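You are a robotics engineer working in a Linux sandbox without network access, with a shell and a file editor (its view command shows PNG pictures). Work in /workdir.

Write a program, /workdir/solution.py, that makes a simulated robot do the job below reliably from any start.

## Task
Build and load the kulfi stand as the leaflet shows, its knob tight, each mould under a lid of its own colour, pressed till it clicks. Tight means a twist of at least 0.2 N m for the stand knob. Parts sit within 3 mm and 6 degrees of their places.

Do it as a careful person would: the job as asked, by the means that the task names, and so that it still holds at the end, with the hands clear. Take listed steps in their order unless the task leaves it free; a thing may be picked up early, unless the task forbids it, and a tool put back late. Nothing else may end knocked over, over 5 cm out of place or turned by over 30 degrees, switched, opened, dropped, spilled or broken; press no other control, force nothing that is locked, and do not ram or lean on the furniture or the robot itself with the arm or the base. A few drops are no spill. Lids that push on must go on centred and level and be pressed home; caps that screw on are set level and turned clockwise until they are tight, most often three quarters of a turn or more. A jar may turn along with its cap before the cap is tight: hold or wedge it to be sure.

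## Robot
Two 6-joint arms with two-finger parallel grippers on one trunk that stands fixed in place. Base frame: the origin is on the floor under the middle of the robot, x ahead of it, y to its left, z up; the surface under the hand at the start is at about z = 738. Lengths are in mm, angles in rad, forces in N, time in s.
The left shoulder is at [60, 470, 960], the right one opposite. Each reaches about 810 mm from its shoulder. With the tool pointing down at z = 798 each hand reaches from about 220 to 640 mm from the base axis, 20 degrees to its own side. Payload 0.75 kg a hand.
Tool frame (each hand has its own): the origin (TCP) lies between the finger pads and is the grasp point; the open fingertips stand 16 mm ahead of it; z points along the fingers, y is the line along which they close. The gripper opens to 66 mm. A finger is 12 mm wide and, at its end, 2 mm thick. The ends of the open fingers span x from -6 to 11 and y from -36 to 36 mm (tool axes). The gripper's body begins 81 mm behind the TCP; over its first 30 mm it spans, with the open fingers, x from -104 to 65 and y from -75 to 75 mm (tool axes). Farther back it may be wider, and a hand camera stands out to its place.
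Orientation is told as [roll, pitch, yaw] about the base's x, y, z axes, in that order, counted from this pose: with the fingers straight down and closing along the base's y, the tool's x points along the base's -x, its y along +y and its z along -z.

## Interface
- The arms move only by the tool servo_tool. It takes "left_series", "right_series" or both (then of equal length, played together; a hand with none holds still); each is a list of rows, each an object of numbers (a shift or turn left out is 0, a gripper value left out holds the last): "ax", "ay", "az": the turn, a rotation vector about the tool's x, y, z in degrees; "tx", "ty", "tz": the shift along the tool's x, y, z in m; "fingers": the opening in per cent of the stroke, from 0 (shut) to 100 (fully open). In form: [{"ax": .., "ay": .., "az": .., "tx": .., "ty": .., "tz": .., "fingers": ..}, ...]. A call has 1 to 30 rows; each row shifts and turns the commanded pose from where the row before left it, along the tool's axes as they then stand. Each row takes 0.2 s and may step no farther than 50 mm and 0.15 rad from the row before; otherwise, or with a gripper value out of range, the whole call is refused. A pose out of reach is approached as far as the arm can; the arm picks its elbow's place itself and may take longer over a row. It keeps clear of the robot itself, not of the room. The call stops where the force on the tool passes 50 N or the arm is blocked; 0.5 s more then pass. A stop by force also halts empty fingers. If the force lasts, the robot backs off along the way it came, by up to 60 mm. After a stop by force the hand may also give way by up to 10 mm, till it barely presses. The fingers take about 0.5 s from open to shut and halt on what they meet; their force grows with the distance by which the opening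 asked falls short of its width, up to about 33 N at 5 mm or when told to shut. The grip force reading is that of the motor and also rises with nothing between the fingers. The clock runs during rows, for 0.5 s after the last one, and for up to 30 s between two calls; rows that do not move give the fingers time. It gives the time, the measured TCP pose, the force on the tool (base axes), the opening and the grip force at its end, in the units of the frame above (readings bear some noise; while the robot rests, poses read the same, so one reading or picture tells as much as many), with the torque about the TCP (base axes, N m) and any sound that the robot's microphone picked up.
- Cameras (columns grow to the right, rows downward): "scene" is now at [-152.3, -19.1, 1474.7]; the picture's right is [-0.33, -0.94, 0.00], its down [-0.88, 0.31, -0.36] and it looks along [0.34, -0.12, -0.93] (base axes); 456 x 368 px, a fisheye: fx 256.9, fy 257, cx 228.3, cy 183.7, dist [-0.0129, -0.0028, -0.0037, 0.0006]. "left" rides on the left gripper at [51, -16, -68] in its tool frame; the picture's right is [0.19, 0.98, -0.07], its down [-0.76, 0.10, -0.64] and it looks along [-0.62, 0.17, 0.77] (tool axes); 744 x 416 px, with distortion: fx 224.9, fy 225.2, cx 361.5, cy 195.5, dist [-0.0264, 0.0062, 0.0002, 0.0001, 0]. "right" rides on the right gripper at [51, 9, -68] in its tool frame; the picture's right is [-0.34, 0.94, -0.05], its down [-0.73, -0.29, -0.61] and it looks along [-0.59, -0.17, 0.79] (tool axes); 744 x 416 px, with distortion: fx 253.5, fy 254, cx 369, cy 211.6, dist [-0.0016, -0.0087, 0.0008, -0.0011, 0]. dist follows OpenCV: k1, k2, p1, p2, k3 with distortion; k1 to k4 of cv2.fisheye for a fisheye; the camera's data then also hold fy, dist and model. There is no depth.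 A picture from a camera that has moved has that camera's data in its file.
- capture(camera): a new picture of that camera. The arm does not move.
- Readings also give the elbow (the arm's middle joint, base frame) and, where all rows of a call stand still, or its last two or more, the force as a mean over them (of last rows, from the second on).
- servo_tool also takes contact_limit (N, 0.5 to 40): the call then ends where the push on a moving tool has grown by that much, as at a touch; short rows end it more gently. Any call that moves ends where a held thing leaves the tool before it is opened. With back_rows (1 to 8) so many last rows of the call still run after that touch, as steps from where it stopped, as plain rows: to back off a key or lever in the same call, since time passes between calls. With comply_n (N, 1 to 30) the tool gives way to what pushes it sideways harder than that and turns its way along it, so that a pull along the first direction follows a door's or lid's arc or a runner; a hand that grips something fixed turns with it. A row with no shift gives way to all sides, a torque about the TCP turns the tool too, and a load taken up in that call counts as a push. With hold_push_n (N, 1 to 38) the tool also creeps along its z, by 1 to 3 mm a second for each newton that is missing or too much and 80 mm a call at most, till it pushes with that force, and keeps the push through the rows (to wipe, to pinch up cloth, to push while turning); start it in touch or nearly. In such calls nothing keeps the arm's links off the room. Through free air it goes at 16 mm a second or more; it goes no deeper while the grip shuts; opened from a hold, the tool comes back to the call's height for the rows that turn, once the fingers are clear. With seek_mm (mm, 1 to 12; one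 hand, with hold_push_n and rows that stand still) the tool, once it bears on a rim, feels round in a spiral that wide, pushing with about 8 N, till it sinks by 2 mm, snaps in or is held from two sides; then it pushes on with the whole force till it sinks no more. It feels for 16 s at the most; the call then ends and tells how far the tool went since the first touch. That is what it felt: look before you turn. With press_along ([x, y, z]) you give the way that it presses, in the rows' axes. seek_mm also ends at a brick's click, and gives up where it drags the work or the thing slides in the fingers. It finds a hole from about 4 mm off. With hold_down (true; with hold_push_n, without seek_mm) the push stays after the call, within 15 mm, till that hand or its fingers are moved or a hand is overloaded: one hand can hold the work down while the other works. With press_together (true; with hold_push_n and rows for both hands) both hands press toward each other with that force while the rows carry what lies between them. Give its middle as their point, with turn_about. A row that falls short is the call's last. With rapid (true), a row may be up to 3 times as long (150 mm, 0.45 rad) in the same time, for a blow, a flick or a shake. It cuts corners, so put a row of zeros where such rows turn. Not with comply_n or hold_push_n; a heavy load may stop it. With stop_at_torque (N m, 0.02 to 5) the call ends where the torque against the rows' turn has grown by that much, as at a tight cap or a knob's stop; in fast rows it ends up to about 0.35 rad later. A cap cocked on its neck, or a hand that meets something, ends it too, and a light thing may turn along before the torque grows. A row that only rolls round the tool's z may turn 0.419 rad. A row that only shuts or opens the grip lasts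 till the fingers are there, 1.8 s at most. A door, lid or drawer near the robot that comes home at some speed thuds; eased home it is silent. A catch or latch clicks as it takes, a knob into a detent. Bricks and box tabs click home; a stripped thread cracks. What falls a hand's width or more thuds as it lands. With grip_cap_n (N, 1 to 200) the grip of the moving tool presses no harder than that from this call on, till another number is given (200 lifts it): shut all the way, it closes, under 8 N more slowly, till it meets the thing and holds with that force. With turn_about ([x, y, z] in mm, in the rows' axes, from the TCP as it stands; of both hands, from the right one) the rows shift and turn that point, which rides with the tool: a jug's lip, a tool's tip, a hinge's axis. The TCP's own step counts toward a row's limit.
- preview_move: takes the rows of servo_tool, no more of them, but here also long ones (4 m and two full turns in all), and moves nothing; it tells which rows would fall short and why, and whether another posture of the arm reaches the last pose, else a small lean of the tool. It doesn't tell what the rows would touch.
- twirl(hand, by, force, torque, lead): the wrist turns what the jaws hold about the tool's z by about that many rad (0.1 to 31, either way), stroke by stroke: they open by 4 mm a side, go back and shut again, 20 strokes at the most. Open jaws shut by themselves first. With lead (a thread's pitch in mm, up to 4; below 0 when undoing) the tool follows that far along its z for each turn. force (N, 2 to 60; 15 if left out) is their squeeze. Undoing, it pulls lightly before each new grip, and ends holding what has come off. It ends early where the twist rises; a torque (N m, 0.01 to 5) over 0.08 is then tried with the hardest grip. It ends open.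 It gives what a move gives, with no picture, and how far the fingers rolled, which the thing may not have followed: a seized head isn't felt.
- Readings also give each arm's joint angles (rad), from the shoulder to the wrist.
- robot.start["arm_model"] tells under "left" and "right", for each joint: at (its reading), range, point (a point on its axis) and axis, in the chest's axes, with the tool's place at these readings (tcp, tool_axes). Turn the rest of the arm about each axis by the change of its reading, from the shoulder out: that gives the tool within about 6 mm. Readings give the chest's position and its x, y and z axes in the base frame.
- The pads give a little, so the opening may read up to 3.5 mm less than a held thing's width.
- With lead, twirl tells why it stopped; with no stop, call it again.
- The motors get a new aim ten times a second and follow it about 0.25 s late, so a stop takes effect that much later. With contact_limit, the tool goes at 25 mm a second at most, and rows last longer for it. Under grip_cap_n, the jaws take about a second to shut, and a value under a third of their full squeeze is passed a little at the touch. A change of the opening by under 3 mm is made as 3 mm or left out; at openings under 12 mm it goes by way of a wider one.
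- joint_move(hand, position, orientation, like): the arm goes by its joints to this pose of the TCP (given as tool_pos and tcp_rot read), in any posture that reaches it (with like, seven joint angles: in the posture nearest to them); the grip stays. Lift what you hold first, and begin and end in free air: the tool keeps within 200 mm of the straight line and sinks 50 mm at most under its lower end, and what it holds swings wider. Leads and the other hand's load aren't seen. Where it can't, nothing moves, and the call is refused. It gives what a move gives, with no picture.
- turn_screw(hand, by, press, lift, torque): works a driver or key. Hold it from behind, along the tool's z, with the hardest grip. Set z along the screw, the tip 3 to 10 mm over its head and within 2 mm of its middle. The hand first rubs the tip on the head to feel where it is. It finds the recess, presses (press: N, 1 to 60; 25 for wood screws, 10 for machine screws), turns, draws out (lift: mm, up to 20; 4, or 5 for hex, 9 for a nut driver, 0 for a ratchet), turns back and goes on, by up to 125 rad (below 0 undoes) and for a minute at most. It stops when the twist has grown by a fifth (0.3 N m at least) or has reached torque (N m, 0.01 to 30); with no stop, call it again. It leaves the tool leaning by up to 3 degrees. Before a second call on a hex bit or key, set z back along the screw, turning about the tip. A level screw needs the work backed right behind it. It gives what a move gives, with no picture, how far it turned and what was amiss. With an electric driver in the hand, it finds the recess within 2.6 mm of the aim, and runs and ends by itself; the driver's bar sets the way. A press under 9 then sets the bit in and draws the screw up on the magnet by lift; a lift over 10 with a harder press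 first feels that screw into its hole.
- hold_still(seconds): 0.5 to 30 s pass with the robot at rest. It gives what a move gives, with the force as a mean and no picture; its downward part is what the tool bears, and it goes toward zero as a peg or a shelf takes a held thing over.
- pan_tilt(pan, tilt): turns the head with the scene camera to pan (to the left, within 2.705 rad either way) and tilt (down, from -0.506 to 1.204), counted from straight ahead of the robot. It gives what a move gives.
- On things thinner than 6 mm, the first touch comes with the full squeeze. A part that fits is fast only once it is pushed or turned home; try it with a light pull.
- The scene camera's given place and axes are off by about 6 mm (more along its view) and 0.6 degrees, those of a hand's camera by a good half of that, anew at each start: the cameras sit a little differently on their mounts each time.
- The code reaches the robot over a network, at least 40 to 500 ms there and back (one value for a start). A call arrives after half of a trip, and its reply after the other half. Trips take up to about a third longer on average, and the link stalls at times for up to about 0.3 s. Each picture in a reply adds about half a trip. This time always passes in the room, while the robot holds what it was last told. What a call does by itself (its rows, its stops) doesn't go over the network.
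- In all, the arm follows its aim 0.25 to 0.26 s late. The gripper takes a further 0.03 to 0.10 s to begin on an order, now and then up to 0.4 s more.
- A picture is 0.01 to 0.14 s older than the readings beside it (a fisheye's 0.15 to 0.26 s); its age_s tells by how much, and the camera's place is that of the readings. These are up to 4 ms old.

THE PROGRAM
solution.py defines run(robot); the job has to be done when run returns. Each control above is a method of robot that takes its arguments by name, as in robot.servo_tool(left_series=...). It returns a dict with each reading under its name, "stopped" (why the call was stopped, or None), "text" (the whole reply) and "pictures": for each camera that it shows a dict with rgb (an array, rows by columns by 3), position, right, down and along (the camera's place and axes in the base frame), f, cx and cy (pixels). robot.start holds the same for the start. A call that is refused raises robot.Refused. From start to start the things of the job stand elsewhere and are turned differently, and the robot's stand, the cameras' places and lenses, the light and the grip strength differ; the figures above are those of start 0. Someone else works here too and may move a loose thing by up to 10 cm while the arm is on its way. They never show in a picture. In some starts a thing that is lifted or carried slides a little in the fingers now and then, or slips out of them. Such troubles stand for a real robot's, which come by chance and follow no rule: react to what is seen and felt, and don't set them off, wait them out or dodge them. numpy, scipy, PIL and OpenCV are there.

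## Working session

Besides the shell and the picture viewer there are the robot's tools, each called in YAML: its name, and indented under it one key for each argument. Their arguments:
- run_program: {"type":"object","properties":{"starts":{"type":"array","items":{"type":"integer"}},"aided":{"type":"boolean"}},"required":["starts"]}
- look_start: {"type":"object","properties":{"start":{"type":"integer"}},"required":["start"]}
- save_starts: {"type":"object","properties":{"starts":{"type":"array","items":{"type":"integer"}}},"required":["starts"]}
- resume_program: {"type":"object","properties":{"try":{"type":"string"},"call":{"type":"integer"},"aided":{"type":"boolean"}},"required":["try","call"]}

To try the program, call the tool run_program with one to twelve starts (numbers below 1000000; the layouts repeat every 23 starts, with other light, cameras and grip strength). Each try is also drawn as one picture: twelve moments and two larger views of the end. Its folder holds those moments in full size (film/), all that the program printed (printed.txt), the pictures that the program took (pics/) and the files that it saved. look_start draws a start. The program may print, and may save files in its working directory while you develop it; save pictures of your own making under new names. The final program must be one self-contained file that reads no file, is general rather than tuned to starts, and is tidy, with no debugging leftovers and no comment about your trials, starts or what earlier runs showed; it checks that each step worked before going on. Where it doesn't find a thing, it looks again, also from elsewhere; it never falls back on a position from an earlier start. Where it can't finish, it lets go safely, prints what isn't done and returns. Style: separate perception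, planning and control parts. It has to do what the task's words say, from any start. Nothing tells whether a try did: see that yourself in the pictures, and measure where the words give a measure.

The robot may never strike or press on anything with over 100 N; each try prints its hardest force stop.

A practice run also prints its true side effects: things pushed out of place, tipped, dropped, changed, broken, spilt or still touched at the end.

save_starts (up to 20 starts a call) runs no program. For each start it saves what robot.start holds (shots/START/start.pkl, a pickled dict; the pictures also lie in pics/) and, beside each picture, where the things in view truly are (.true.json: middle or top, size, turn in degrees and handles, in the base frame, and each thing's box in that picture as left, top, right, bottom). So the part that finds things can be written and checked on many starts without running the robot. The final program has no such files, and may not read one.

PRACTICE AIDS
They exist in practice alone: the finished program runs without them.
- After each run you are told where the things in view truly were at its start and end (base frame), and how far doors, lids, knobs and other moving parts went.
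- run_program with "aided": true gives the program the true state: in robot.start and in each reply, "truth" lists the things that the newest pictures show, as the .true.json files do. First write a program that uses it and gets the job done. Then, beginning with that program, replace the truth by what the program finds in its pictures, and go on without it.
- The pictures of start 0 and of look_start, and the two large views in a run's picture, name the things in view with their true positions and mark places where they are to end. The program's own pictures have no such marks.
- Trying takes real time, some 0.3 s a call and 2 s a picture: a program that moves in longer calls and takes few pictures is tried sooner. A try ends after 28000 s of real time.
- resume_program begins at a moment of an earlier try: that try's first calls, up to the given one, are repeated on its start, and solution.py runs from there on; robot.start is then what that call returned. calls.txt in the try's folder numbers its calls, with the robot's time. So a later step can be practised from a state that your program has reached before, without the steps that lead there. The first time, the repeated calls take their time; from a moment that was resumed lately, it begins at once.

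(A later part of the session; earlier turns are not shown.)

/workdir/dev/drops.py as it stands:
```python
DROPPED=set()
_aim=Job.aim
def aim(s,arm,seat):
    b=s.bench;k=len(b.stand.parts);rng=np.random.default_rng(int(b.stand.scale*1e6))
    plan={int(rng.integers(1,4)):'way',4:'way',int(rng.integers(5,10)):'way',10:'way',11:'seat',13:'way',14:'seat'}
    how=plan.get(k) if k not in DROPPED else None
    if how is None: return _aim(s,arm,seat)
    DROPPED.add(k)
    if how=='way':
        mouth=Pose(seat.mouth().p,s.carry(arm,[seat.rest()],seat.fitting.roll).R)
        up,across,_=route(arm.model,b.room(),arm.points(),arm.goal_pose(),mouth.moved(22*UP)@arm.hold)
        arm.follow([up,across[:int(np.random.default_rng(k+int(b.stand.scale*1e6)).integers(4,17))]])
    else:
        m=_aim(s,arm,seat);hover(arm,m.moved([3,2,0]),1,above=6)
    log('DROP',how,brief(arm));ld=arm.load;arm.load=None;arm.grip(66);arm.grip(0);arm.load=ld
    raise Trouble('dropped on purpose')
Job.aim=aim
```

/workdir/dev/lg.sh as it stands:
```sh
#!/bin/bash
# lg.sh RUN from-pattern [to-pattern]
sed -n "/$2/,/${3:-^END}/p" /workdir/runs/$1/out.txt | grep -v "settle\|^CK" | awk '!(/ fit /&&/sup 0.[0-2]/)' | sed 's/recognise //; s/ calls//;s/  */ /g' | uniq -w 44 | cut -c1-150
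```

run_program:
  starts: [113,114,115,116,117,118]
  aided: true

```text
start 113: the program ran to its end; ended at 924 s after 411 calls; force stops 0; side effects: none; picture: runs/034_start113/film.png
truly, at the start (base frame, mm): kulfi stand base middle [571.0, 47.0, 776.0], turned -7.0 degrees; spacer tube middle [418.0, -142.0, 757.0], turned -158.0 degrees; mould holder disc middle [669.0, -220.0, 751.0], turned -19.0 degrees; mango kulfi mould middle [578.0, 316.0, 791.0], turned 7.0 degrees; pistachio kulfi mould middle [656.0, 383.0, 791.0], turned -130.0 degrees; rose kulfi mould middle [639.0, 235.0, 791.0], turned 74.0 degrees; mango kulfi mould middle [587.0, 390.0, 791.0], turned -109.0 degrees; pistachio kulfi mould middle [570.0, 242.0, 791.0], turned -51.0 degrees; rose kulfi mould middle [647.0, 309.0, 791.0], turned -112.0 degrees; stand knob middle [474.0, -230.0, 755.0], turned -113.0 degrees; yellow mould lid middle [492.0, 251.0, 753.0], turned 103.0 degrees; green mould lid middle [425.0, 446.0, 750.0], turned -20.0 degrees; pink mould lid middle [507.0, 313.0, 753.0], turned -47.0 degrees; yellow mould lid middle [410.0, 230.0, 752.0], turned -129.0 degrees; green mould lid middle [513.0, 395.0, 753.0], turned -15.0 degrees; pink mould lid middle [449.0, 333.0, 753.0], turned 101.0 degrees
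truly, at the end (base frame, mm): kulfi stand base middle [313.0, 34.0, 776.0], turned 6.0 degrees; spacer tube middle [313.0, 34.0, 767.0], turned -146.0 degrees; mould holder disc middle [313.0, 35.0, 798.0], turned 19.0 degrees; mango kulfi mould middle [578.0, 316.0, 791.0], turned 7.0 degrees; pistachio kulfi mould middle [655.0, 383.0, 791.0], turned -130.0 degrees; rose kulfi mould middle [639.0, 235.0, 791.0], turned 74.0 degrees; mango kulfi mould middle [586.0, 390.0, 791.0], turned -109.0 degrees; pistachio kulfi mould middle [570.0, 242.0, 791.0], turned -51.0 degrees; rose kulfi mould middle [539.0, 99.0, 749.0], turned -175.0 degrees; stand knob middle [313.0, 34.0, 820.0], turned -4.0 degrees; yellow mould lid middle [492.0, 251.0, 753.0], turned 103.0 degrees; green mould lid middle [425.0, 446.0, 750.0], turned -20.0 degrees; pink mould lid middle [507.0, 313.0, 753.0], turned -47.0 degrees; yellow mould lid middle [409.0, 230.0, 752.0], turned -129.0 degrees; green mould lid middle [513.0, 395.0, 753.0], turned -15.0 degrees; pink mould lid middle [449.0, 333.0, 753.0], turned 101.0 degrees
#144 Fitting the disc: dropped on purpose.
#313 Fitting the pink mould: dropped on purpose.
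#329 Fitting the pink mould: the pink mould cannot be reached.
#342 Fitting the pink mould: the pink mould cannot be reached.
#355 Fitting the pink mould: the pink mould cannot be reached.
#368 Fitting the pink mould: the pink mould cannot be reached.
#381 Fitting the pink mould: the pink mould cannot be reached.
#394 Fitting the pink mould: the pink mould cannot be reached.
#407 Fitting the pink mould: the pink mould cannot be reached.
#407 STOP the pink mould could not be fitted

start 114: the program ran to its end; ended at 1679 s after 761 calls; force stops 0; side effects: none; picture: runs/034_start114/film.png
truly, at the start (base frame, mm): kulfi stand base middle [450.0, 72.0, 781.0], turned -84.0 degrees; spacer tube middle [451.0, -98.0, 770.0], turned -82.0 degrees; mould holder disc middle [589.0, -178.0, 756.0], turned 64.0 degrees; pistachio kulfi mould middle [583.0, 413.0, 795.0], turned -177.0 degrees; rose kulfi mould middle [619.0, 271.0, 795.0], turned 158.0 degrees; mango kulfi mould middle [535.0, 325.0, 795.0], turned -18.0 degrees; pistachio kulfi mould middle [553.0, 254.0, 795.0], turned 48.0 degrees; rose kulfi mould middle [601.0, 342.0, 795.0], turned -91.0 degrees; mango kulfi mould middle [517.0, 396.0, 795.0], turned -164.0 degrees; stand knob middle [418.0, -253.0, 760.0], turned -136.0 degrees; green mould lid middle [347.0, 462.0, 750.0], turned -50.0 degrees; pink mould lid middle [450.0, 302.0, 758.0], turned 104.0 degrees; yellow mould lid middle [478.0, 234.0, 758.0], turned -37.0 degrees; green mould lid middle [442.0, 388.0, 758.0], turned -29.0 degrees; pink mould lid middle [359.0, 321.0, 756.0], turned 58.0 degrees; yellow mould lid middle [369.0, 213.0, 750.0], turned 24.0 degrees
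truly, at the end (base frame, mm): kulfi stand base middle [311.0, 21.0, 781.0], turned -89.0 degrees; mould holder disc middle [311.0, 22.0, 802.0], turned 89.0 degrees; pistachio kulfi mould middle [259.0, -8.0, 797.0], turned 122.0 degrees; rose kulfi mould middle [313.0, 82.0, 797.0], turned 152.0 degrees; mango kulfi mould middle [259.0, 54.0, 797.0], turned 135.0 degrees; pistachio kulfi mould middle [365.0, 52.0, 797.0], turned 17.0 degrees; rose kulfi mould middle [311.0, -38.0, 797.0], turned -114.0 degrees; mango kulfi mould middle [364.0, -10.0, 797.0], turned 155.0 degrees; stand knob middle [311.0, 21.0, 824.0], turned 137.0 degrees; green mould lid middle [347.0, 462.0, 750.0], turned -50.0 degrees; pink mould lid middle [450.0, 302.0, 758.0], turned 104.0 degrees; yellow mould lid middle [478.0, 235.0, 758.0], turned -37.0 degrees; green mould lid middle [441.0, 388.0, 758.0], turned -29.0 degrees; pink mould lid middle [359.0, 321.0, 756.0], turned 58.0 degrees; yellow mould lid middle [421.0, 39.0, 750.0], turned 29.0 degrees; mould board middle [511.0, 320.0, 758.0], turned -76.0 degrees
#105 Fitting the tube: dropped on purpose.
#346 Fitting the yellow mould: dropped on purpose.
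#460 Fitting the yellow mould: dropped on purpose.
#580 Fitting the yellow lid: dropped on purpose.
#608 Fitting the yellow lid: the fingers missed the yellow lid.
#632 Fitting the yellow lid: the fingers missed the yellow lid.
#656 Fitting the yellow lid: the fingers missed the yellow lid.
#683 Fitting the yellow lid: the fingers missed the yellow lid.
#707 Fitting the yellow lid: the fingers missed the yellow lid.
#732 Fitting the yellow lid: the fingers missed the yellow lid.
#756 Fitting the yellow lid: the fingers missed the yellow lid.
#756 STOP the yellow lid could not be fitted

start 115: the program ran to its end; ended at 1112 s after 487 calls; force stops 0; side effects: none; picture: runs/034_start115/film.png
truly, at the start (base frame, mm): kulfi stand base middle [482.0, 11.0, 777.0], turned -87.0 degrees; spacer tube middle [664.0, -79.0, 759.0], turned -166.0 degrees; mould holder disc middle [641.0, -256.0, 754.0], turned 1.0 degrees; pistachio kulfi mould middle [613.0, 345.0, 791.0], turned 40.0 degrees; rose kulfi mould middle [631.0, 204.0, 791.0], turned -66.0 degrees; mango kulfi mould middle [556.0, 266.0, 791.0], turned -62.0 degrees; pistachio kulfi mould middle [565.0, 196.0, 791.0], turned -18.0 degrees; rose kulfi mould middle [622.0, 275.0, 791.0], turned -121.0 degrees; mango kulfi mould middle [547.0, 337.0, 791.0], turned -171.0 degrees; stand knob middle [415.0, -123.0, 750.0], turned -39.0 degrees; green mould lid middle [406.0, 421.0, 748.0], turned -169.0 degrees; pink mould lid middle [495.0, 255.0, 755.0], turned 100.0 degrees; yellow mould lid middle [503.0, 178.0, 755.0], turned 56.0 degrees; green mould lid middle [474.0, 319.0, 755.0], turned -90.0 degrees; pink mould lid middle [426.0, 256.0, 755.0], turned 102.0 degrees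; yellow mould lid middle [441.0, 174.0, 755.0], turned -7.0 degrees
truly, at the end (base frame, mm): kulfi stand base middle [312.0, 20.0, 777.0], turned -90.0 degrees; mould holder disc middle [312.0, 19.0, 798.0], turned 25.0 degrees; pistachio kulfi mould middle [613.0, 345.0, 791.0], turned 40.0 degrees; rose kulfi mould middle [631.0, 204.0, 791.0], turned -66.0 degrees; mango kulfi mould middle [556.0, 266.0, 791.0], turned -63.0 degrees; pistachio kulfi mould middle [567.0, 191.0, 792.0], turned -19.0 degrees; rose kulfi mould middle [622.0, 275.0, 791.0], turned -121.0 degrees; mango kulfi mould middle [568.0, 236.0, 759.0], turned 96.0 degrees; stand knob middle [312.0, 20.0, 819.0], turned -69.0 degrees; green mould lid middle [406.0, 421.0, 748.0], turned -169.0 degrees; pink mould lid middle [493.0, 256.0, 755.0], turned 98.0 degrees; yellow mould lid middle [503.0, 178.0, 755.0], turned 56.0 degrees; green mould lid middle [474.0, 319.0, 755.0], turned -90.0 degrees; pink mould lid middle [426.0, 256.0, 755.0], turned 102.0 degrees; yellow mould lid middle [441.0, 174.0, 755.0], turned -7.0 degrees; mould board middle [533.0, 264.0, 756.0], turned -83.0 degrees
#107 Fitting the tube: dropped on purpose.
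#389 Fitting the yellow mould: dropped on purpose.
#405 Fitting the yellow mould: the yellow mould cannot be reached.
#418 Fitting the yellow mould: the yellow mould cannot be reached.
#431 Fitting the yellow mould: the yellow mould cannot be reached.
#444 Fitting the yellow mould: the yellow mould cannot be reached.
#457 Fitting the yellow mould: the yellow mould cannot be reached.
#470 Fitting the yellow mould: the yellow mould cannot be reached.
#483 Fitting the yellow mould: the yellow mould cannot be reached.
#483 STOP the yellow mould could not be fitted

start 116: the program ran to its end; ended at 2728 s after 1237 calls; force stops 1, the hardest at 50 N; side effects: none; picture: runs/034_start116/film.png
truly, at the start (base frame, mm): kulfi stand base middle [442.0, 101.0, 785.0], turned -78.0 degrees; spacer tube middle [613.0, -3.0, 767.0], turned 129.0 degrees; mould holder disc middle [569.0, -167.0, 762.0], turned 97.0 degrees; pistachio kulfi mould middle [651.0, 428.0, 799.0], turned 128.0 degrees; rose kulfi mould middle [641.0, 287.0, 799.0], turned -73.0 degrees; mango kulfi mould middle [580.0, 363.0, 799.0], turned 147.0 degrees; pistachio kulfi mould middle [575.0, 292.0, 799.0], turned -98.0 degrees; rose kulfi mould middle [646.0, 358.0, 799.0], turned 151.0 degrees; mango kulfi mould middle [585.0, 433.0, 799.0], turned 60.0 degrees; stand knob middle [394.0, -180.0, 758.0], turned -166.0 degrees; green mould lid middle [396.0, 424.0, 756.0], turned 104.0 degrees; pink mould lid middle [518.0, 355.0, 763.0], turned 105.0 degrees; yellow mould lid middle [503.0, 285.0, 763.0], turned 114.0 degrees; green mould lid middle [495.0, 474.0, 763.0], turned -169.0 degrees; pink mould lid middle [456.0, 386.0, 763.0], turned -166.0 degrees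; yellow mould lid middle [450.0, 306.0, 763.0], turned -148.0 degrees
truly, at the end (base frame, mm): kulfi stand base middle [309.0, 39.0, 785.0], turned -142.0 degrees; mould holder disc middle [309.0, 39.0, 806.0], turned 93.0 degrees; pistachio kulfi mould middle [358.0, 71.0, 801.0], turned 83.0 degrees; rose kulfi mould middle [306.0, 97.0, 801.0], turned -56.0 degrees; mango kulfi mould middle [257.0, 64.0, 801.0], turned 94.0 degrees; pistachio kulfi mould middle [261.0, 6.0, 801.0], turned -144.0 degrees; rose kulfi mould middle [313.0, -19.0, 801.0], turned 64.0 degrees; mango kulfi mould middle [361.0, 12.0, 801.0], turned 49.0 degrees; stand knob middle [309.0, 39.0, 826.0], turned -146.0 degrees; green mould lid middle [396.0, 424.0, 756.0], turned 104.0 degrees; pink mould lid middle [525.0, 396.0, 763.0], turned 95.0 degrees; yellow mould lid middle [361.0, 12.0, 850.0], turned -137.0 degrees; green mould lid middle [493.0, 476.0, 763.0], turned -169.0 degrees; pink mould lid middle [313.0, -19.0, 850.0], turned 121.0 degrees; yellow mould lid middle [448.0, 308.0, 763.0], turned -147.0 degrees; mould board middle [554.0, 366.0, 763.0], turned -94.0 degrees
#143 Fitting the disc: dropped on purpose.
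#359 Fitting the knob: stopped in row 8 (right hand): the held thing left the tool; the commanded pose is now the m
#438 Fitting the knob: stopped in row 3 (left hand): the held thing left the tool; the commanded pose is now the me
#497 Fitting the yellow mould: dropped on purpose.
#641 Fitting the pink mould: dropped on purpose.
#726 Fitting the yellow lid: dropped on purpose.
#807 Fitting the yellow lid: it does not show on its seat.
#841 Fitting the pink lid: dropped on purpose.
#864 Fitting the pink lid: the pink lid is no longer where it was.
#917 Fitting the pink lid: stopped in row 3 (left hand): the force on the tool passed its limit at 50 N (the readin
#979 Fitting the pink lid: the pink lid did not click.
#1043 Fitting the pink lid: the pink lid did not click.
#1106 Fitting the pink lid: the pink lid did not click.
#1170 Fitting the pink lid: the pink lid did not click.
#1233 Fitting the pink lid: the pink lid did not click.
#1233 STOP the pink lid could not be fitted

start 117: the program ran to its end; ended at 1486 s after 637 calls; force stops 0; side effects: none; picture: runs/034_start117/film.png
truly, at the start (base frame, mm): kulfi stand base middle [514.0, 40.0, 774.0], turned 157.0 degrees; spacer tube middle [446.0, -331.0, 762.0], turned 9.0 degrees; mould holder disc middle [599.0, -227.0, 749.0], turned 105.0 degrees; pistachio kulfi mould middle [664.0, 333.0, 788.0], turned 126.0 degrees; rose kulfi mould middle [650.0, 185.0, 788.0], turned -170.0 degrees; mango kulfi mould middle [588.0, 266.0, 788.0], turned 143.0 degrees; pistachio kulfi mould middle [581.0, 192.0, 788.0], turned 154.0 degrees; rose kulfi mould middle [657.0, 259.0, 788.0], turned 178.0 degrees; mango kulfi mould middle [595.0, 339.0, 788.0], turned 14.0 degrees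; green mould lid middle [440.0, 350.0, 751.0], turned -4.0 degrees; pink mould lid middle [529.0, 275.0, 751.0], turned 102.0 degrees; yellow mould lid middle [519.0, 198.0, 751.0], turned -79.0 degrees; green mould lid middle [518.0, 340.0, 751.0], turned -111.0 degrees; pink mould lid middle [452.0, 281.0, 751.0], turned 154.0 degrees; yellow mould lid middle [445.0, 212.0, 751.0], turned -89.0 degrees; mould board middle [564.0, 268.0, 751.0], turned -96.0 degrees
truly, at the end (base frame, mm): kulfi stand base middle [316.0, 25.0, 774.0], turned 177.0 degrees; mould holder disc middle [316.0, 25.0, 795.0], turned 135.0 degrees; pistachio kulfi mould middle [664.0, 333.0, 788.0], turned 126.0 degrees; rose kulfi mould middle [649.0, 186.0, 788.0], turned -170.0 degrees; mango kulfi mould middle [588.0, 266.0, 788.0], turned 143.0 degrees; pistachio kulfi mould middle [581.0, 193.0, 788.0], turned 154.0 degrees; rose kulfi mould middle [657.0, 259.0, 788.0], turned 178.0 degrees; mango kulfi mould middle [376.0, 40.0, 790.0], turned -178.0 degrees; stand knob middle [316.0, 25.0, 817.0], turned 59.0 degrees; green mould lid middle [440.0, 351.0, 751.0], turned -4.0 degrees; pink mould lid middle [529.0, 276.0, 751.0], turned 102.0 degrees; yellow mould lid middle [519.0, 199.0, 751.0], turned -79.0 degrees; green mould lid middle [518.0, 341.0, 751.0], turned -111.0 degrees; pink mould lid middle [452.0, 282.0, 751.0], turned 154.0 degrees; yellow mould lid middle [444.0, 213.0, 751.0], turned -90.0 degrees; mould board middle [564.0, 269.0, 751.0], turned -96.0 degrees
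#148 Fitting the disc: dropped on purpose.
#408 Fitting the yellow mould: dropped on purpose.
#424 Fitting the yellow mould: the yellow mould cannot be reached.
#437 Fitting the yellow mould: the yellow mould cannot be reached.
#473 Fitting the yellow mould: its seat does not show clearly.
#528 Fitting the pink mould: the pink mould is no longer where it was.
#543 Fitting the pink mould: the pink mould is no longer where it was.
#558 Fitting the pink mould: the pink mould is no longer where it was.
#573 Fitting the pink mould: the pink mould is no longer where it was.
#588 Fitting the pink mould: the pink mould is no longer where it was.
#603 Fitting the pink mould: the pink mould is no longer where it was.
#618 Fitting the pink mould: the pink mould is no longer where it was.
#633 Fitting the pink mould: the pink mould is no longer where it was.
#633 STOP the pink mould could not be fitted

start 118: the program ran to its end; ended at 381 s after 170 calls; force stops 0; side effects: none; picture: runs/034_start118/film.png
truly, at the start (base frame, mm): kulfi stand base middle [590.0, 19.0, 788.0], turned 13.0 degrees; spacer tube middle [398.0, -179.0, 776.0], turned -178.0 degrees; mould holder disc middle [573.0, -322.0, 763.0], turned 119.0 degrees; mango kulfi mould middle [566.0, 262.0, 803.0], turned 69.0 degrees; rose kulfi mould middle [652.0, 203.0, 803.0], turned -67.0 degrees; pistachio kulfi mould middle [618.0, 352.0, 803.0], turned 73.0 degrees; mango kulfi mould middle [549.0, 337.0, 803.0], turned 62.0 degrees; rose kulfi mould middle [635.0, 278.0, 803.0], turned -55.0 degrees; pistachio kulfi mould middle [582.0, 188.0, 803.0], turned -171.0 degrees; stand knob middle [376.0, -300.0, 767.0], turned 16.0 degrees; yellow mould lid middle [486.0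, 151.0, 764.0], turned 81.0 degrees; pink mould lid middle [494.0, 254.0, 764.0], turned -43.0 degrees; green mould lid middle [431.0, 389.0, 756.0], turned -88.0 degrees; yellow mould lid middle [392.0, 170.0, 761.0], turned -103.0 degrees; pink mould lid middle [434.0, 218.0, 764.0], turned -69.0 degrees; green mould lid middle [485.0, 326.0, 764.0], turned -88.0 degrees
truly, at the end (base frame, mm): kulfi stand base middle [322.0, 23.0, 788.0], turned 44.0 degrees; spacer tube middle [321.0, 24.0, 778.0], turned -141.0 degrees; mould holder disc middle [573.0, -322.0, 763.0], turned 119.0 degrees; mango kulfi mould middle [565.0, 264.0, 803.0], turned 68.0 degrees; rose kulfi mould middle [650.0, 203.0, 803.0], turned -68.0 degrees; pistachio kulfi mould middle [619.0, 353.0, 803.0], turned 72.0 degrees; mango kulfi mould middle [549.0, 338.0, 803.0], turned 61.0 degrees; rose kulfi mould middle [635.0, 278.0, 803.0], turned -56.0 degrees; pistachio kulfi mould middle [580.0, 189.0, 803.0], turned -172.0 degrees; stand knob middle [376.0, -300.0, 767.0], turned 16.0 degrees; yellow mould lid middle [484.0, 153.0, 764.0], turned 80.0 degrees; pink mould lid middle [493.0, 256.0, 764.0], turned -43.0 degrees; green mould lid middle [431.0, 389.0, 756.0], turned -88.0 degrees; yellow mould lid middle [391.0, 171.0, 761.0], turned -101.0 degrees; pink mould lid middle [433.0, 220.0, 764.0], turned -70.0 degrees; green mould lid middle [485.0, 328.0, 764.0], turned -89.0 degrees
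#105 Fitting the tube: dropped on purpose.
#166 CRASH
```

```bash
cd /workdir
tail -22 runs/034_start118/out.txt | cut -c1-170; echo; dev/lg.sh 034_start114 "===== 10" "#608 Fit" | tail -9;  echo; dev/lg.sh 034_start116 "===== 3" "===== 4" | grep -v " fit " | sed 's/ M .*Fz/ F/' | cut -c1-100 | tr '\n' ';'
```

```text
  fit recognise disc [163, 166] sup 0.99 seen 0.88 p [ 569.8 -319.2  753.1] d [ 0.  -0.1  0. ] ax [-0.1  0.1]
  fit recognise disc [163, 166] sup 0.99 seen 0.88 p [ 569.8 -319.2  753.1] d [ 0.  -0.1  0. ] ax [-0.1  0.1]
  fit recognise disc [163, 166] sup 0.99 seen 0.88 p [ 569.8 -319.2  753.1] d [ 0.  -0.1  0. ] ax [-0.1  0.1]
Traceback (most recent call last):
  File "solution.py", line 1901, in run
    for seat in job.seats(): job.persist(seat)
                             ~~~~~~~~~~~^^^^^^
  File "solution.py", line 1885, in persist
    k=len(s.bench.stand.parts);checkpoint(s,str(k));log('=====',k,seat.part,'t=%.0f'%SPY[0].t);_persist(s,seat);log('  done',tshort(seat.part),tshort(s.bench.part(BASE)))
                                                                                               ~~~~~~~~^^^^^^^^
  File "solution.py", line 1621, in persist
    self.install(seat)
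    ~~~~~~~~~~~~^^^^^^
  File "solution.py", line 1668, in install
    arm = self.fetch(seat, views)
  File "solution.py", line 1688, in fetch
    place = spare_places(part, bench.others(part), bench.table)[0]
            ~~~~~~~~~~~~~~~~~~~~~~~~~~~~~~~~~~~~~~~~~~~~~~~~~~~^^^
IndexError: list index out of range

!!!! #166 CRASH
END t=381 real 303

 #579 servo_tool: heard: thud
!!!! #580 Fitting the yellow lid: dropped on purpose.
 fit stand [587, 590] sup 0.90 seen 0.76 p [314.8 23.4 739.3] d [0.1 0.9 0.3] ax [-0. -0.3]
 fit yellow lid [593, 596] sup 0.88 seen 0.89 p [423.7 38.7 746.4] d [-1.6 6.1 6.8] ax [ 0.3 -2.7]
 fit yellow lid [593, 596] sup 0.32 seen 0.99 p [451.5 -1.9 743. ] d [ 6.3 -9.4 3.5] ax [ -9.7 -17.8]
 fit yellow lid [600] sup 0.97 seen 1.00 p [423.7 40.4 751.5] d [ 2.1 -0.2 5.1] ax [0.7 2.2]
 fit yellow lid [593, 596, 600] sup 0.80 seen 0.93 p [422.3 40.5 748.7] d [-1.4 -0.9 -2.8] ax [ 5.4 -2.5]
 take l 8 #608 [424.2 39.1 826.7] gap 66.1 M 0.01 Fz -6 lean 6 T ([421.0, 39.0, 750.0], 180, 740.0)
!!!! #608 Fitting the yellow lid: the fingers missed the yellow lid.

===== 3 knob t=535; take r 7 #233 [ 390.3 -179. 747.7] gap 25.0 F 5 lean 0 T ([393.0, -179.0, 758.0], 0, 745.0); peck #239 [313.4 19. 827.3] gap 25.0 F 3; peck #244 [312.1 22.8 827.4] gap 25.0 F 8; peck #249 [312.2 24. 827. ] gap 25.0 F 11; peck #255 [312.7 21.1 827.1] gap 25.0 F 9; peck #260 [313.4 23.9 827. ] gap 25.0 F 9; peck #263 [311.4 22.4 827.2] gap 25.0 F 8; peck #268 [312.9 21.3 822.7] gap 25.0 F 4; enter r 31 #268 [312.9 21.3 822.7] gap 25.0 F 4 to [313. 22.8 827.8]; lower r 1 #269 [313. 21.6 822.4] gap 25.0 F 3 to [312.9 21.3 822.5]; regrip r 6 #278 [313.1 20.1 819. ] gap 25.0 F 0; regrip r 6 #287 [313.1 19.1 817.9] gap 25.0 F -0; regrip r 6 #296 [313.9 19.8 817.2] gap 25.0 F -0; regrip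 r 6 #305 [312.9 19.7 816. ] gap 25.0 F 0; regrip r 6 #314 [312.9 20.7 819.5] gap 25.0 F -3; regrip r 6 #323 [311.8 20.4 814.5] gap 25.0 F 0; #326 servo_tool: stopped in row 17 (right hand): the torque grew by the amount asked; the commanded; tighten r 20 #346 [309. 18.8 811.9] gap 25.0 F 18; regrip r 6 #352 [313.4 22.7 820.4] gap 25.0 F -2; #355 servo_tool: stopped in row 8 (right hand): the held thing left the tool; the commanded pose is; screw r 86 #355 [317.9 18.2 820.9] gap 0.0 F 1;!!!! #359 Fitting the knob: stopped in row 8 (right hand): the held thing left the tool; the command; take l 5 #381 [305.1 29.5 817.1] gap 24.6 F 5 lean 0 T ([310.0, 29.0, 826.0], 0, 814.0); #384 servo_tool: stopped in row 3 (left hand): the torque grew by the amount asked; the commanded p; tighten l 20 #404 [303.8 32.5 815.6] gap 25.0 F 17; regrip l 6 #410 [305.9 25.2 819.7] gap 25.0 F -0; #413 servo_tool: stopped in row 2 (left hand): the torque grew by the amount asked; the commanded p; tighten l 20 #433 [296.3 23.7 819.7] gap 16.7 F 20; #434 servo_tool: stopped in row 3 (left hand): the held thing left the tool; the commanded pose is ; regrip l 1 #434 [295.3 22.4 822.2] gap 0.0 F 1; screw l 53 #434 [295.3 22.4 822.2] gap 0.0 F 1;!!!! #438 Fitting the knob: stopped in row 3 (left hand): the held thing left the tool; the commande; take l 5 #459 [305.2 38.3 816.9] gap 25.0 F 5 lean 0 T ([311.0, 38.0, 826.0], 0, 814.0); #462 servo_tool: stopped in row 2 (left hand): the torque grew by the amount asked; the commanded p; tighten l 8 #470 [302.5 39.5 816.6] gap 25.0 F 10; screw l 11 #470 [302.5 39.5 816.6] gap 25.0 F 10; done ([309.0, 39.0, 826.0], 0, 814.0) ([309.0, 39.0, 785.0], 0, 745.0);===== 4 yellow mould t=1075;
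```

```bash
cd /workdir && dev/lg.sh 034_start116 "#726 Fit" "#979 Fit" | grep -v "seen 0.[0-2]\|sup 0.3" | cut -c1-128; echo; dev/lg.sh 034_start117 "#408 Fit" "#543 Fit" | grep -v "seen 0.[01]\|sup 0.3\|stand .*, " | cut -c1-128
```

```text
!!!! #726 Fitting the yellow lid: dropped on purpose.
 fit stand [733, 736] sup 0.87 seen 0.82 p [302.4 38.8 749. ] d [-0.3 -0.5 0.4] ax [0.2 0.3]
 fit yellow lid [739, 742] sup 1.00 seen 0.72 p [495.7 265.7 757.1] d [-4.1 -0.8 7.9] ax [ 0.3 -1.2]
 fit yellow lid [739, 742] sup 0.98 seen 0.83 p [441.8 309.4 757.4] d [-3.1 -4.6 8.1] ax [1.1 0.9]
 fit yellow lid [745] sup 0.94 seen 0.92 p [494.9 264.4 757.8] d [ 0.2 -1.2 0.7] ax [-0.4 -0. ]
 fit yellow lid [739, 742, 745] sup 0.86 seen 0.78 p [495.6 265.6 756.8] d [ 0.7 0.2 -1. ] ax [ 0. -0.9]
 take l 5 #750 [495.6 265.6 756.8] gap 11.9 M 0.13 Fz 6 lean 26 T ([503.0, 264.0, 763.0], 0, 753.0)
 fit find_hold yellow lid [755] sup 0.89 seen 0.78 p [292.3 279.2 781.7] d [-1.6 0.6 0.2] ax [-0.5 0.2]
 fit yellow lid [763, 766] sup 0.92 seen 1.00 p [292.6 281.1 749.5] d [0.1 1.1 0.3] ax [ 3.1 -1.8]
 fit yellow lid [769] sup 0.83 seen 1.00 p [293.1 281. 749. ] d [-0.6 -0. -0.5] ax [ 8.8 -3.3]
 fit yellow lid [763, 766, 769] sup 0.83 seen 1.00 p [292.8 281.1 749.5] d [0.8 0.1 0.5] ax [ 2.9 -2.1]
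 take l 7 #776 [292.8 281.1 749.5] gap 11.8 M 0.04 Fz 6 lean 4 T ([300.0, 281.0, 756.0], 1, 745.0)
 fit find_hold yellow lid [779] sup 0.84 seen 0.69 p [405.4 41.2 868.6] d [ 0.9 0.3 -0.8] ax [-0.2 -0.1]
 fit stand [779] sup 0.86 seen 0.41 p [302.3 39.8 749. ] d [-0. 1. 0.] ax [-0.1 -0. ]
 fit yellow mould [779] sup 0.90 seen 0.96 p [358.6 14.1 757.9] d [-0.3 -0. -0. ] ax [-1.1 -0.3]
 peck #786 [359.9 17.4 849. ] gap 11.8 M 0.01 Fz 6
 peck #791 [356.1 15.5 843.2] gap 11.8 M 0.00 Fz 2
 enter l 10 #791 [356.1 15.5 843.2] gap 11.8 M 0.00 Fz 2 to [356.9 13.7 849.8]
 lower l 1 #792 [357.3 14.2 843.6] gap 11.8 M 0.01 Fz 1 to [356.2 15.6 843.4]
 #801 servo_tool: heard: snap
 press l 10 #802 [354.6 15.6 841.6] gap 11.9 M 0.02 Fz 28
 fit stand [807] sup 0.90 seen 0.35 p [302.6 39.4 749. ] d [ 0.2 -0.3 0. ] ax [0. 0.]
 fit yellow lid [807] sup 0.59 seen 0.94 p [358.4 10.8 836.8] d [ 2.2 -2.5 -7.4] ax [ 0.3 -0.2]
!!!! #807 Fitting the yellow lid: it does not show on its seat.
 fit stand [810, 813] sup 0.88 seen 0.71 p [302.5 38.9 748.9] d [-0. -0.5 -0.1] ax [0.2 0.3]
 fit yellow lid [816, 819] sup 0.83 seen 1.00 p [356.5 12.9 842.1] d [ 0.3 -0.2 -1.2] ax [ 0.4 -0.6]
 done ([361.0, 12.0, 850.0], 0, 840.0) ([309.0, 39.0, 785.0], 0, 745.0)
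===== 11 pink lid t=1866
 fit pink lid [822, 825] sup 0.97 seen 1.00 p [447.4 389.3 758.3] d [-0.2 -0.1 0.1] ax [ 0.6 -0.6]
 fit pink lid [822, 825] sup 0.95 seen 0.90 p [518.8 398.3 758.8] d [-0.8 0.9 0.6] ax [ 0.4 -1.1]
 fit pink lid [828] sup 0.89 seen 1.00 p [446.2 389.8 760.6] d [-1.2 0.5 2.3] ax [ 2.6 -0.3]
 fit pink lid [822, 825, 828] sup 0.92 seen 1.00 p [447.3 389.4 758.3] d [ 1.1 -0.4 -2.3] ax [ 0.9 -0.5]
 take l 5 #833 [447.3 389.4 758.3] gap 11.9 M 0.02 Fz 4 lean 1 T ([454.0, 387.0, 763.0], 0, 753.0)
 fit find_hold pink lid [836] sup 0.79 seen 0.67 p [356.4 6.8 869.4] d [ 0.2 0.5 -0.7] ax [0.1 0.2]
 fit stand [836] sup 0.90 seen 0.31 p [302.4 39.5 748.9] d [-0.1 0.5 0. ] ax [-0. 0.]
 fit pink mould [836] sup 0.90 seen 0.96 p [309.5 -20.2 757.1] d [ 0.3 -0.4 0. ] ax [-0.4 0.6]
DROP seat #839 [312.5 -19.3 855. ] gap 11.9 M 0.06 Fz 5
!!!! #841 Fitting the pink lid: dropped on purpose.
 fit find_hold pink lid [844] sup 0.40 seen 0.69 p [293.2 276.2 776.6] d [ 0.5 -3.2 -4.6] ax [-0.4 0.1]
 fit stand [852, 855] sup 0.89 seen 0.77 p [302.7 38.5 748.6] d [ 0.3 -0.9 -0.3] ax [0.1 0.3]
 fit pink lid [858, 861] sup 0.97 seen 1.00 p [298.7 272.7 749.2] d [-1.3 0.2 -0. ] ax [ 2.7 -2. ]
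!!!! #864 Fitting the pink lid: the pink lid is no longer where it was.
 fit stand [867, 870] sup 0.89 seen 0.79 p [303. 38.4 748.7] d [ 0.3 -0.1 0.1] ax [0. 0.4]
 fit pink lid [873, 876] sup 0.93 seen 0.75 p [329.5 363.1 750.2] d [0.9 0.4 1. ] ax [2.9 0.5]
 fit pink lid [879] sup 0.78 seen 1.00 p [329.6 363.6 750.2] d [0.1 0.5 0. ] ax [ 7.2 -3.1]
 fit pink lid [873, 876, 879] sup 0.79 seen 0.83 p [329.6 363.5 750.2] d [ 0. -0.1 -0. ] ax [ 4.5 -1.9]
 take l 5 #884 [329.6 363.5 750.2] gap 11.9 M -0.02 Fz 8 lean 3 T ([337.0, 362.0, 756.0], 0, 745.0)
 fit find_hold pink lid [887] sup 0.76 seen 0.69 p [357.1 6.8 868.2] d [ 0. 0.4 -1.2] ax [0.2 0.3]
 fit stand [887] sup 0.85 seen 0.32 p [302.5 39.1 748.7] d [-0.5 0.7 0. ] ax [-0.1 0.1]
 fit pink mould [887] sup 0.88 seen 0.96 p [309.8 -21. 756.8] d [ 0.2 -0.5 0. ] ax [-0.7 1. ]
 peck #894 [312.9 -15.1 848.1] gap 11.9 M -0.01 Fz 2
 peck #900 [309.7 -17. 843.1] gap 11.9 M 0.02 Fz 3
 enter l 11 #900 [309.7 -17. 843.1] gap 11.9 M 0.02 Fz 3 to [308.7 -19.4 848.8]
 lower l 1 #901 [309.9 -17.9 843.3] gap 11.9 M -0.02 Fz 1 to [309.8 -17.1 842.5]
 #912 servo_tool: heard: snap
 #913 servo_tool: stops so far: 1, the hardest at 50 N / stopped in row 3 (left hand): the force on the tool passed its limit at
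 press l 12 #913 [306.6 -14.3 839.9] gap 11.9 M -0.01 Fz 2
 #914 servo_tool: stops so far: 1, the hardest at 50 N
 #915 servo_tool: stops so far: 1, the hardest at 50 N
 #916 servo_tool: stops so far: 1, the hardest at 50 N
 #917 servo_tool: stops so far: 1, the hardest at 50 N
!!!! #917 Fitting the pink lid: stopped in row 3 (left hand): the force on the tool passed its limit at 50 N (the readings are f
 #918 servo_tool: stops so far: 1, the hardest at 50 N
 #919 joint_move: stops so far: 1, the hardest at 50 N
 #921 servo_tool: stops so far: 1, the hardest at 50 N
 #922 joint_move: stops so far: 1, the hardest at 50 N
 fit stand [920, 923] sup 0.87 seen 0.72 p [302.6 38.6 749.3] d [ 0.1 -0.5 0.6] ax [0. 0.3]
 #924 servo_tool: stops so far: 1, the hardest at 50 N
 #925 joint_move: stops so far: 1, the hardest at 50 N
 #926 servo_tool: stops so far: 1, the hardest at 50 N
 #927 joint_move: stops so far: 1, the hardest at 50 N
 #929 servo_tool: stops so far: 1, the hardest at 50 N
 #930 joint_move: stops so far: 1, the hardest at 50 N
 fit pink lid [928, 931] sup 0.85 seen 1.00 p [307.4 -18.9 842. ] d [ 0.1 0.6 -0.5] ax [ 0.4 -2.1]
 #932 servo_tool: stops so far: 1, the hardest at 50 N
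 #933 joint_move: stops so far: 1, the hardest at 50 N
 fit pink lid [934] sup 0.97 seen 0.97 p [308.1 -19. 842. ] d [ 0.7 -0.1 -0. ] ax [-3.3 -0. ]
 fit pink lid [928, 931, 934] sup 0.90 seen 1.00 p [307.7 -18.9 842. ] d [-0.5 0.1 -0. ] ax [-1.1 -2.5]
 #935 servo_tool: stops so far: 1, the hardest at 50 N
 #936 servo_tool: stops so far: 1, the hardest at 50 N
 #937 servo_tool: stops so far: 1, the hardest at 50 N
 #938 servo_tool: stops so far: 1, the hardest at 50 N
 #939 servo_tool: stops so far: 1, the hardest at 50 N
 take r 5 #939 [307.7 -18.9 842. ] gap 11.9 M 0.03 Fz 8 lean 2 T ([313.0, -20.0, 850.0], 1, 839.0)
 #940 servo_tool: stops so far: 1, the hardest at 50 N
 #941 servo_tool: stops so far: 1, the hardest at 50 N
 #942 servo_tool: stops so far: 1, the hardest at 50 N
 #943 servo_tool: stops so far: 1, the hardest at 50 N
 #944 servo_tool: stops so far: 1, the hardest at 50 N
 #945 servo_tool: stops so far: 1, the hardest at 50 N
 #946 servo_tool: stops so far: 1, the hardest at 50 N
 #947 servo_tool: stops so far: 1, the hardest at 50 N
 #948 servo_tool: stops so far: 1, the hardest at 50 N
 #949 servo_tool: stops so far: 1, the hardest at 50 N
 #950 servo_tool: stops so far: 1, the hardest at 50 N
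 #951 servo_tool: stops so far: 1, the hardest at 50 N
 #952 servo_tool: stops so far: 1, the hardest at 50 N
 #953 servo_tool: stops so far: 1, the hardest at 50 N
 #954 servo_tool: stops so far: 1, the hardest at 50 N
 #955 servo_tool: stops so far: 1, the hardest at 50 N
 #956 servo_tool: stops so far: 1, the hardest at 50 N
 #957 servo_tool: stops so far: 1, the hardest at 50 N
 regrip r 6 #957 [307.4 -19.9 842. ] gap 11.9 M 0.01 Fz 1
 #958 servo_tool: stops so far: 1, the hardest at 50 N
 #959 servo_tool: stops so far: 1, the hardest at 50 N
 #960 servo_tool: stops so far: 1, the hardest at 50 N
 #961 servo_tool: stops so far: 1, the hardest at 50 N
 #962 servo_tool: stops so far: 1, the hardest at 50 N
 #963 servo_tool: stops so far: 1, the hardest at 50 N
 #964 servo_tool: stops so far: 1, the hardest at 50 N
 #965 servo_tool: stops so far: 1, the hardest at 50 N
 #966 servo_tool: stops so far: 1, the hardest at 50 N
 #967 servo_tool: stops so far: 1, the hardest at 50 N
 #968 servo_tool: stops so far: 1, the hardest at 50 N
 #969 servo_tool: stops so far: 1, the hardest at 50 N
 #970 servo_tool: stops so far: 1, the hardest at 50 N
 #971 servo_tool: stops so far: 1, the hardest at 50 N
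 #972 servo_tool: stops so far: 1, the hardest at 50 N
 #973 servo_tool: stops so far: 1, the hardest at 50 N
 #974 servo_tool: stops so far: 1, the hardest at 50 N
 #975 servo_tool: stops so far: 1, the hardest at 50 N
 regrip r 6 #975 [306.8 -20. 842.2] gap 11.9 M -0.01 Fz 2
 press r 36 #975 [306.8 -20. 842.2] gap 11.9 M -0.01 Fz 2
 #976 servo_tool: stops so far: 1, the hardest at 50 N
 #977 servo_tool: stops so far: 1, the hardest at 50 N
 #978 servo_tool: stops so far: 1, the hardest at 50 N
 #979 servo_tool: stops so far: 1, the hardest at 50 N
!!!! #979 Fitting the pink lid: the pink lid did not click.

!!!! #408 Fitting the yellow mould: dropped on purpose.
 fit yellow mould [421, 424] sup 0.77 seen 1.00 p [498. 144.2 746.1] d [ 0.9 -2.6 -4.6] ax [ 17.4 -54.2]
 fit yellow mould [421, 424] sup 0.74 seen 1.00 p [497.9 144.3 746.4] d [ 5.8 2.5 -4.4] ax [ 17.4 -54.2]
 fit yellow mould [421, 424] sup 0.67 seen 1.00 p [498.6 145.9 754.4] d [-8.5 -0.9 3.7] ax [ 16.7 -54.8]
!!!! #424 Fitting the yellow mould: the yellow mould cannot be reached.
 fit yellow mould [434, 437] sup 0.76 seen 1.00 p [498.1 144.1 746.3] d [ 0.1 -0.1 0.1] ax [ 17.3 -54.2]
!!!! #437 Fitting the yellow mould: the yellow mould cannot be reached.
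 fit yellow mould [447, 450] sup 0.74 seen 1.00 p [497.9 144.2 747.1] d [-0.2 0.1 0.8] ax [ 17.5 -54.2]
 fit yellow mould [456] sup 0.76 seen 0.56 p [497.7 144.2 747. ] d [-0.2 -0. -0.1] ax [ 17.5 -54.1]
 fit yellow mould [447, 450, 456] sup 0.69 seen 0.86 p [498.1 144.3 745.9] d [ 0.4 0.1 -1.1] ax [ 17.3 -54.1]
 take r 7 #463 [498.1 144.3 745.9] gap 39.7 M -0.01 Fz 5 lean 40 T ([505.0, 109.0, 747.0], 83, 712.0)
!!!! #473 Fitting the yellow mould: its seat does not show clearly.
 fit yellow mould [493, 496] sup 0.88 seen 1.00 p [293.1 239.1 734.8] d [ 0.6 -0.9 -1.9] ax [0. 0.]
 fit yellow mould [499] sup 0.92 seen 1.00 p [293.7 240. 735.4] d [-0.5 0.9 0.6] ax [-0.5 -0.4]
 fit yellow mould [493, 496, 499] sup 0.89 seen 1.00 p [293.5 239.4 735. ] d [-1.2 -0.6 -0.4] ax [-0.3 -0.2]
 take l 7 #506 [293.5 239.4 735. ] gap 38.4 M 0.03 Fz 3 lean 0 T ([291.0, 241.0, 780.0], 1, 732.0)
 fit find_hold yellow mould [509] sup 0.67 seen 0.66 p [375. 40.9 816.6] d [-1. 1.9 0.6] ax [ 1.6 -1.1]
 fit stand [509] sup 0.79 seen 0.45 p [316.4 25.6 734.9] d [0.1 0.2 0. ] ax [0. 0.1]
 lower l 4 #514 [377.5 38.4 745.3] gap 38.4 M 0.08 Fz 16 to [375.8 38.9 746.4]
 fit stand [519] sup 0.77 seen 0.39 p [316. 25.9 734.9] d [-0.5 0.3 0. ] ax [ 0. -0.]
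 fit yellow mould [519] sup 0.82 seen 0.96 p [376. 38.6 744.8] d [-0.3 0.3 -1.6] ax [ 0.1 -0.3]
 done ([376.0, 40.0, 790.0], 0, 742.0) ([316.0, 25.0, 774.0], 0, 732.0)
===== 5 pink mould t=1220
 fit pink mould [522, 525] sup 0.56 seen 1.00 p [652.2 252.4 744.4] d [ 0.8 -0.1 0.1] ax [0.1 0.2]
 fit pink mould [522, 525] sup 0.71 seen 0.70 p [643.3 180.1 744.6] d [9.3 0.1 0.3] ax [ 0.3 -0.1]
 fit pink mould [528] sup 0.87 seen 0.78 p [650.3 182.9 744.5] d [ 4. 0.8 -0.1] ax [0.6 0. ]
!!!! #528 Fitting the pink mould: the pink mould is no longer where it was.
 fit pink mould [537, 540] sup 0.82 seen 1.00 p [653. 252.8 744.3] d [ 0.2 -0. -0.2] ax [0.2 0.1]
 fit pink mould [537, 540] sup 0.92 seen 0.92 p [643.9 178.8 744.2] d [-0.4 -2.1 -0.3] ax [0.6 0.6]
 fit pink mould [543] sup 0.94 seen 0.67 p [652.3 181.1 743.8] d [ 5.4 0.3 -0.5] ax [-0. 0.9]
!!!! #543 Fitting the pink mould: the pink mould is no longer where it was.
```

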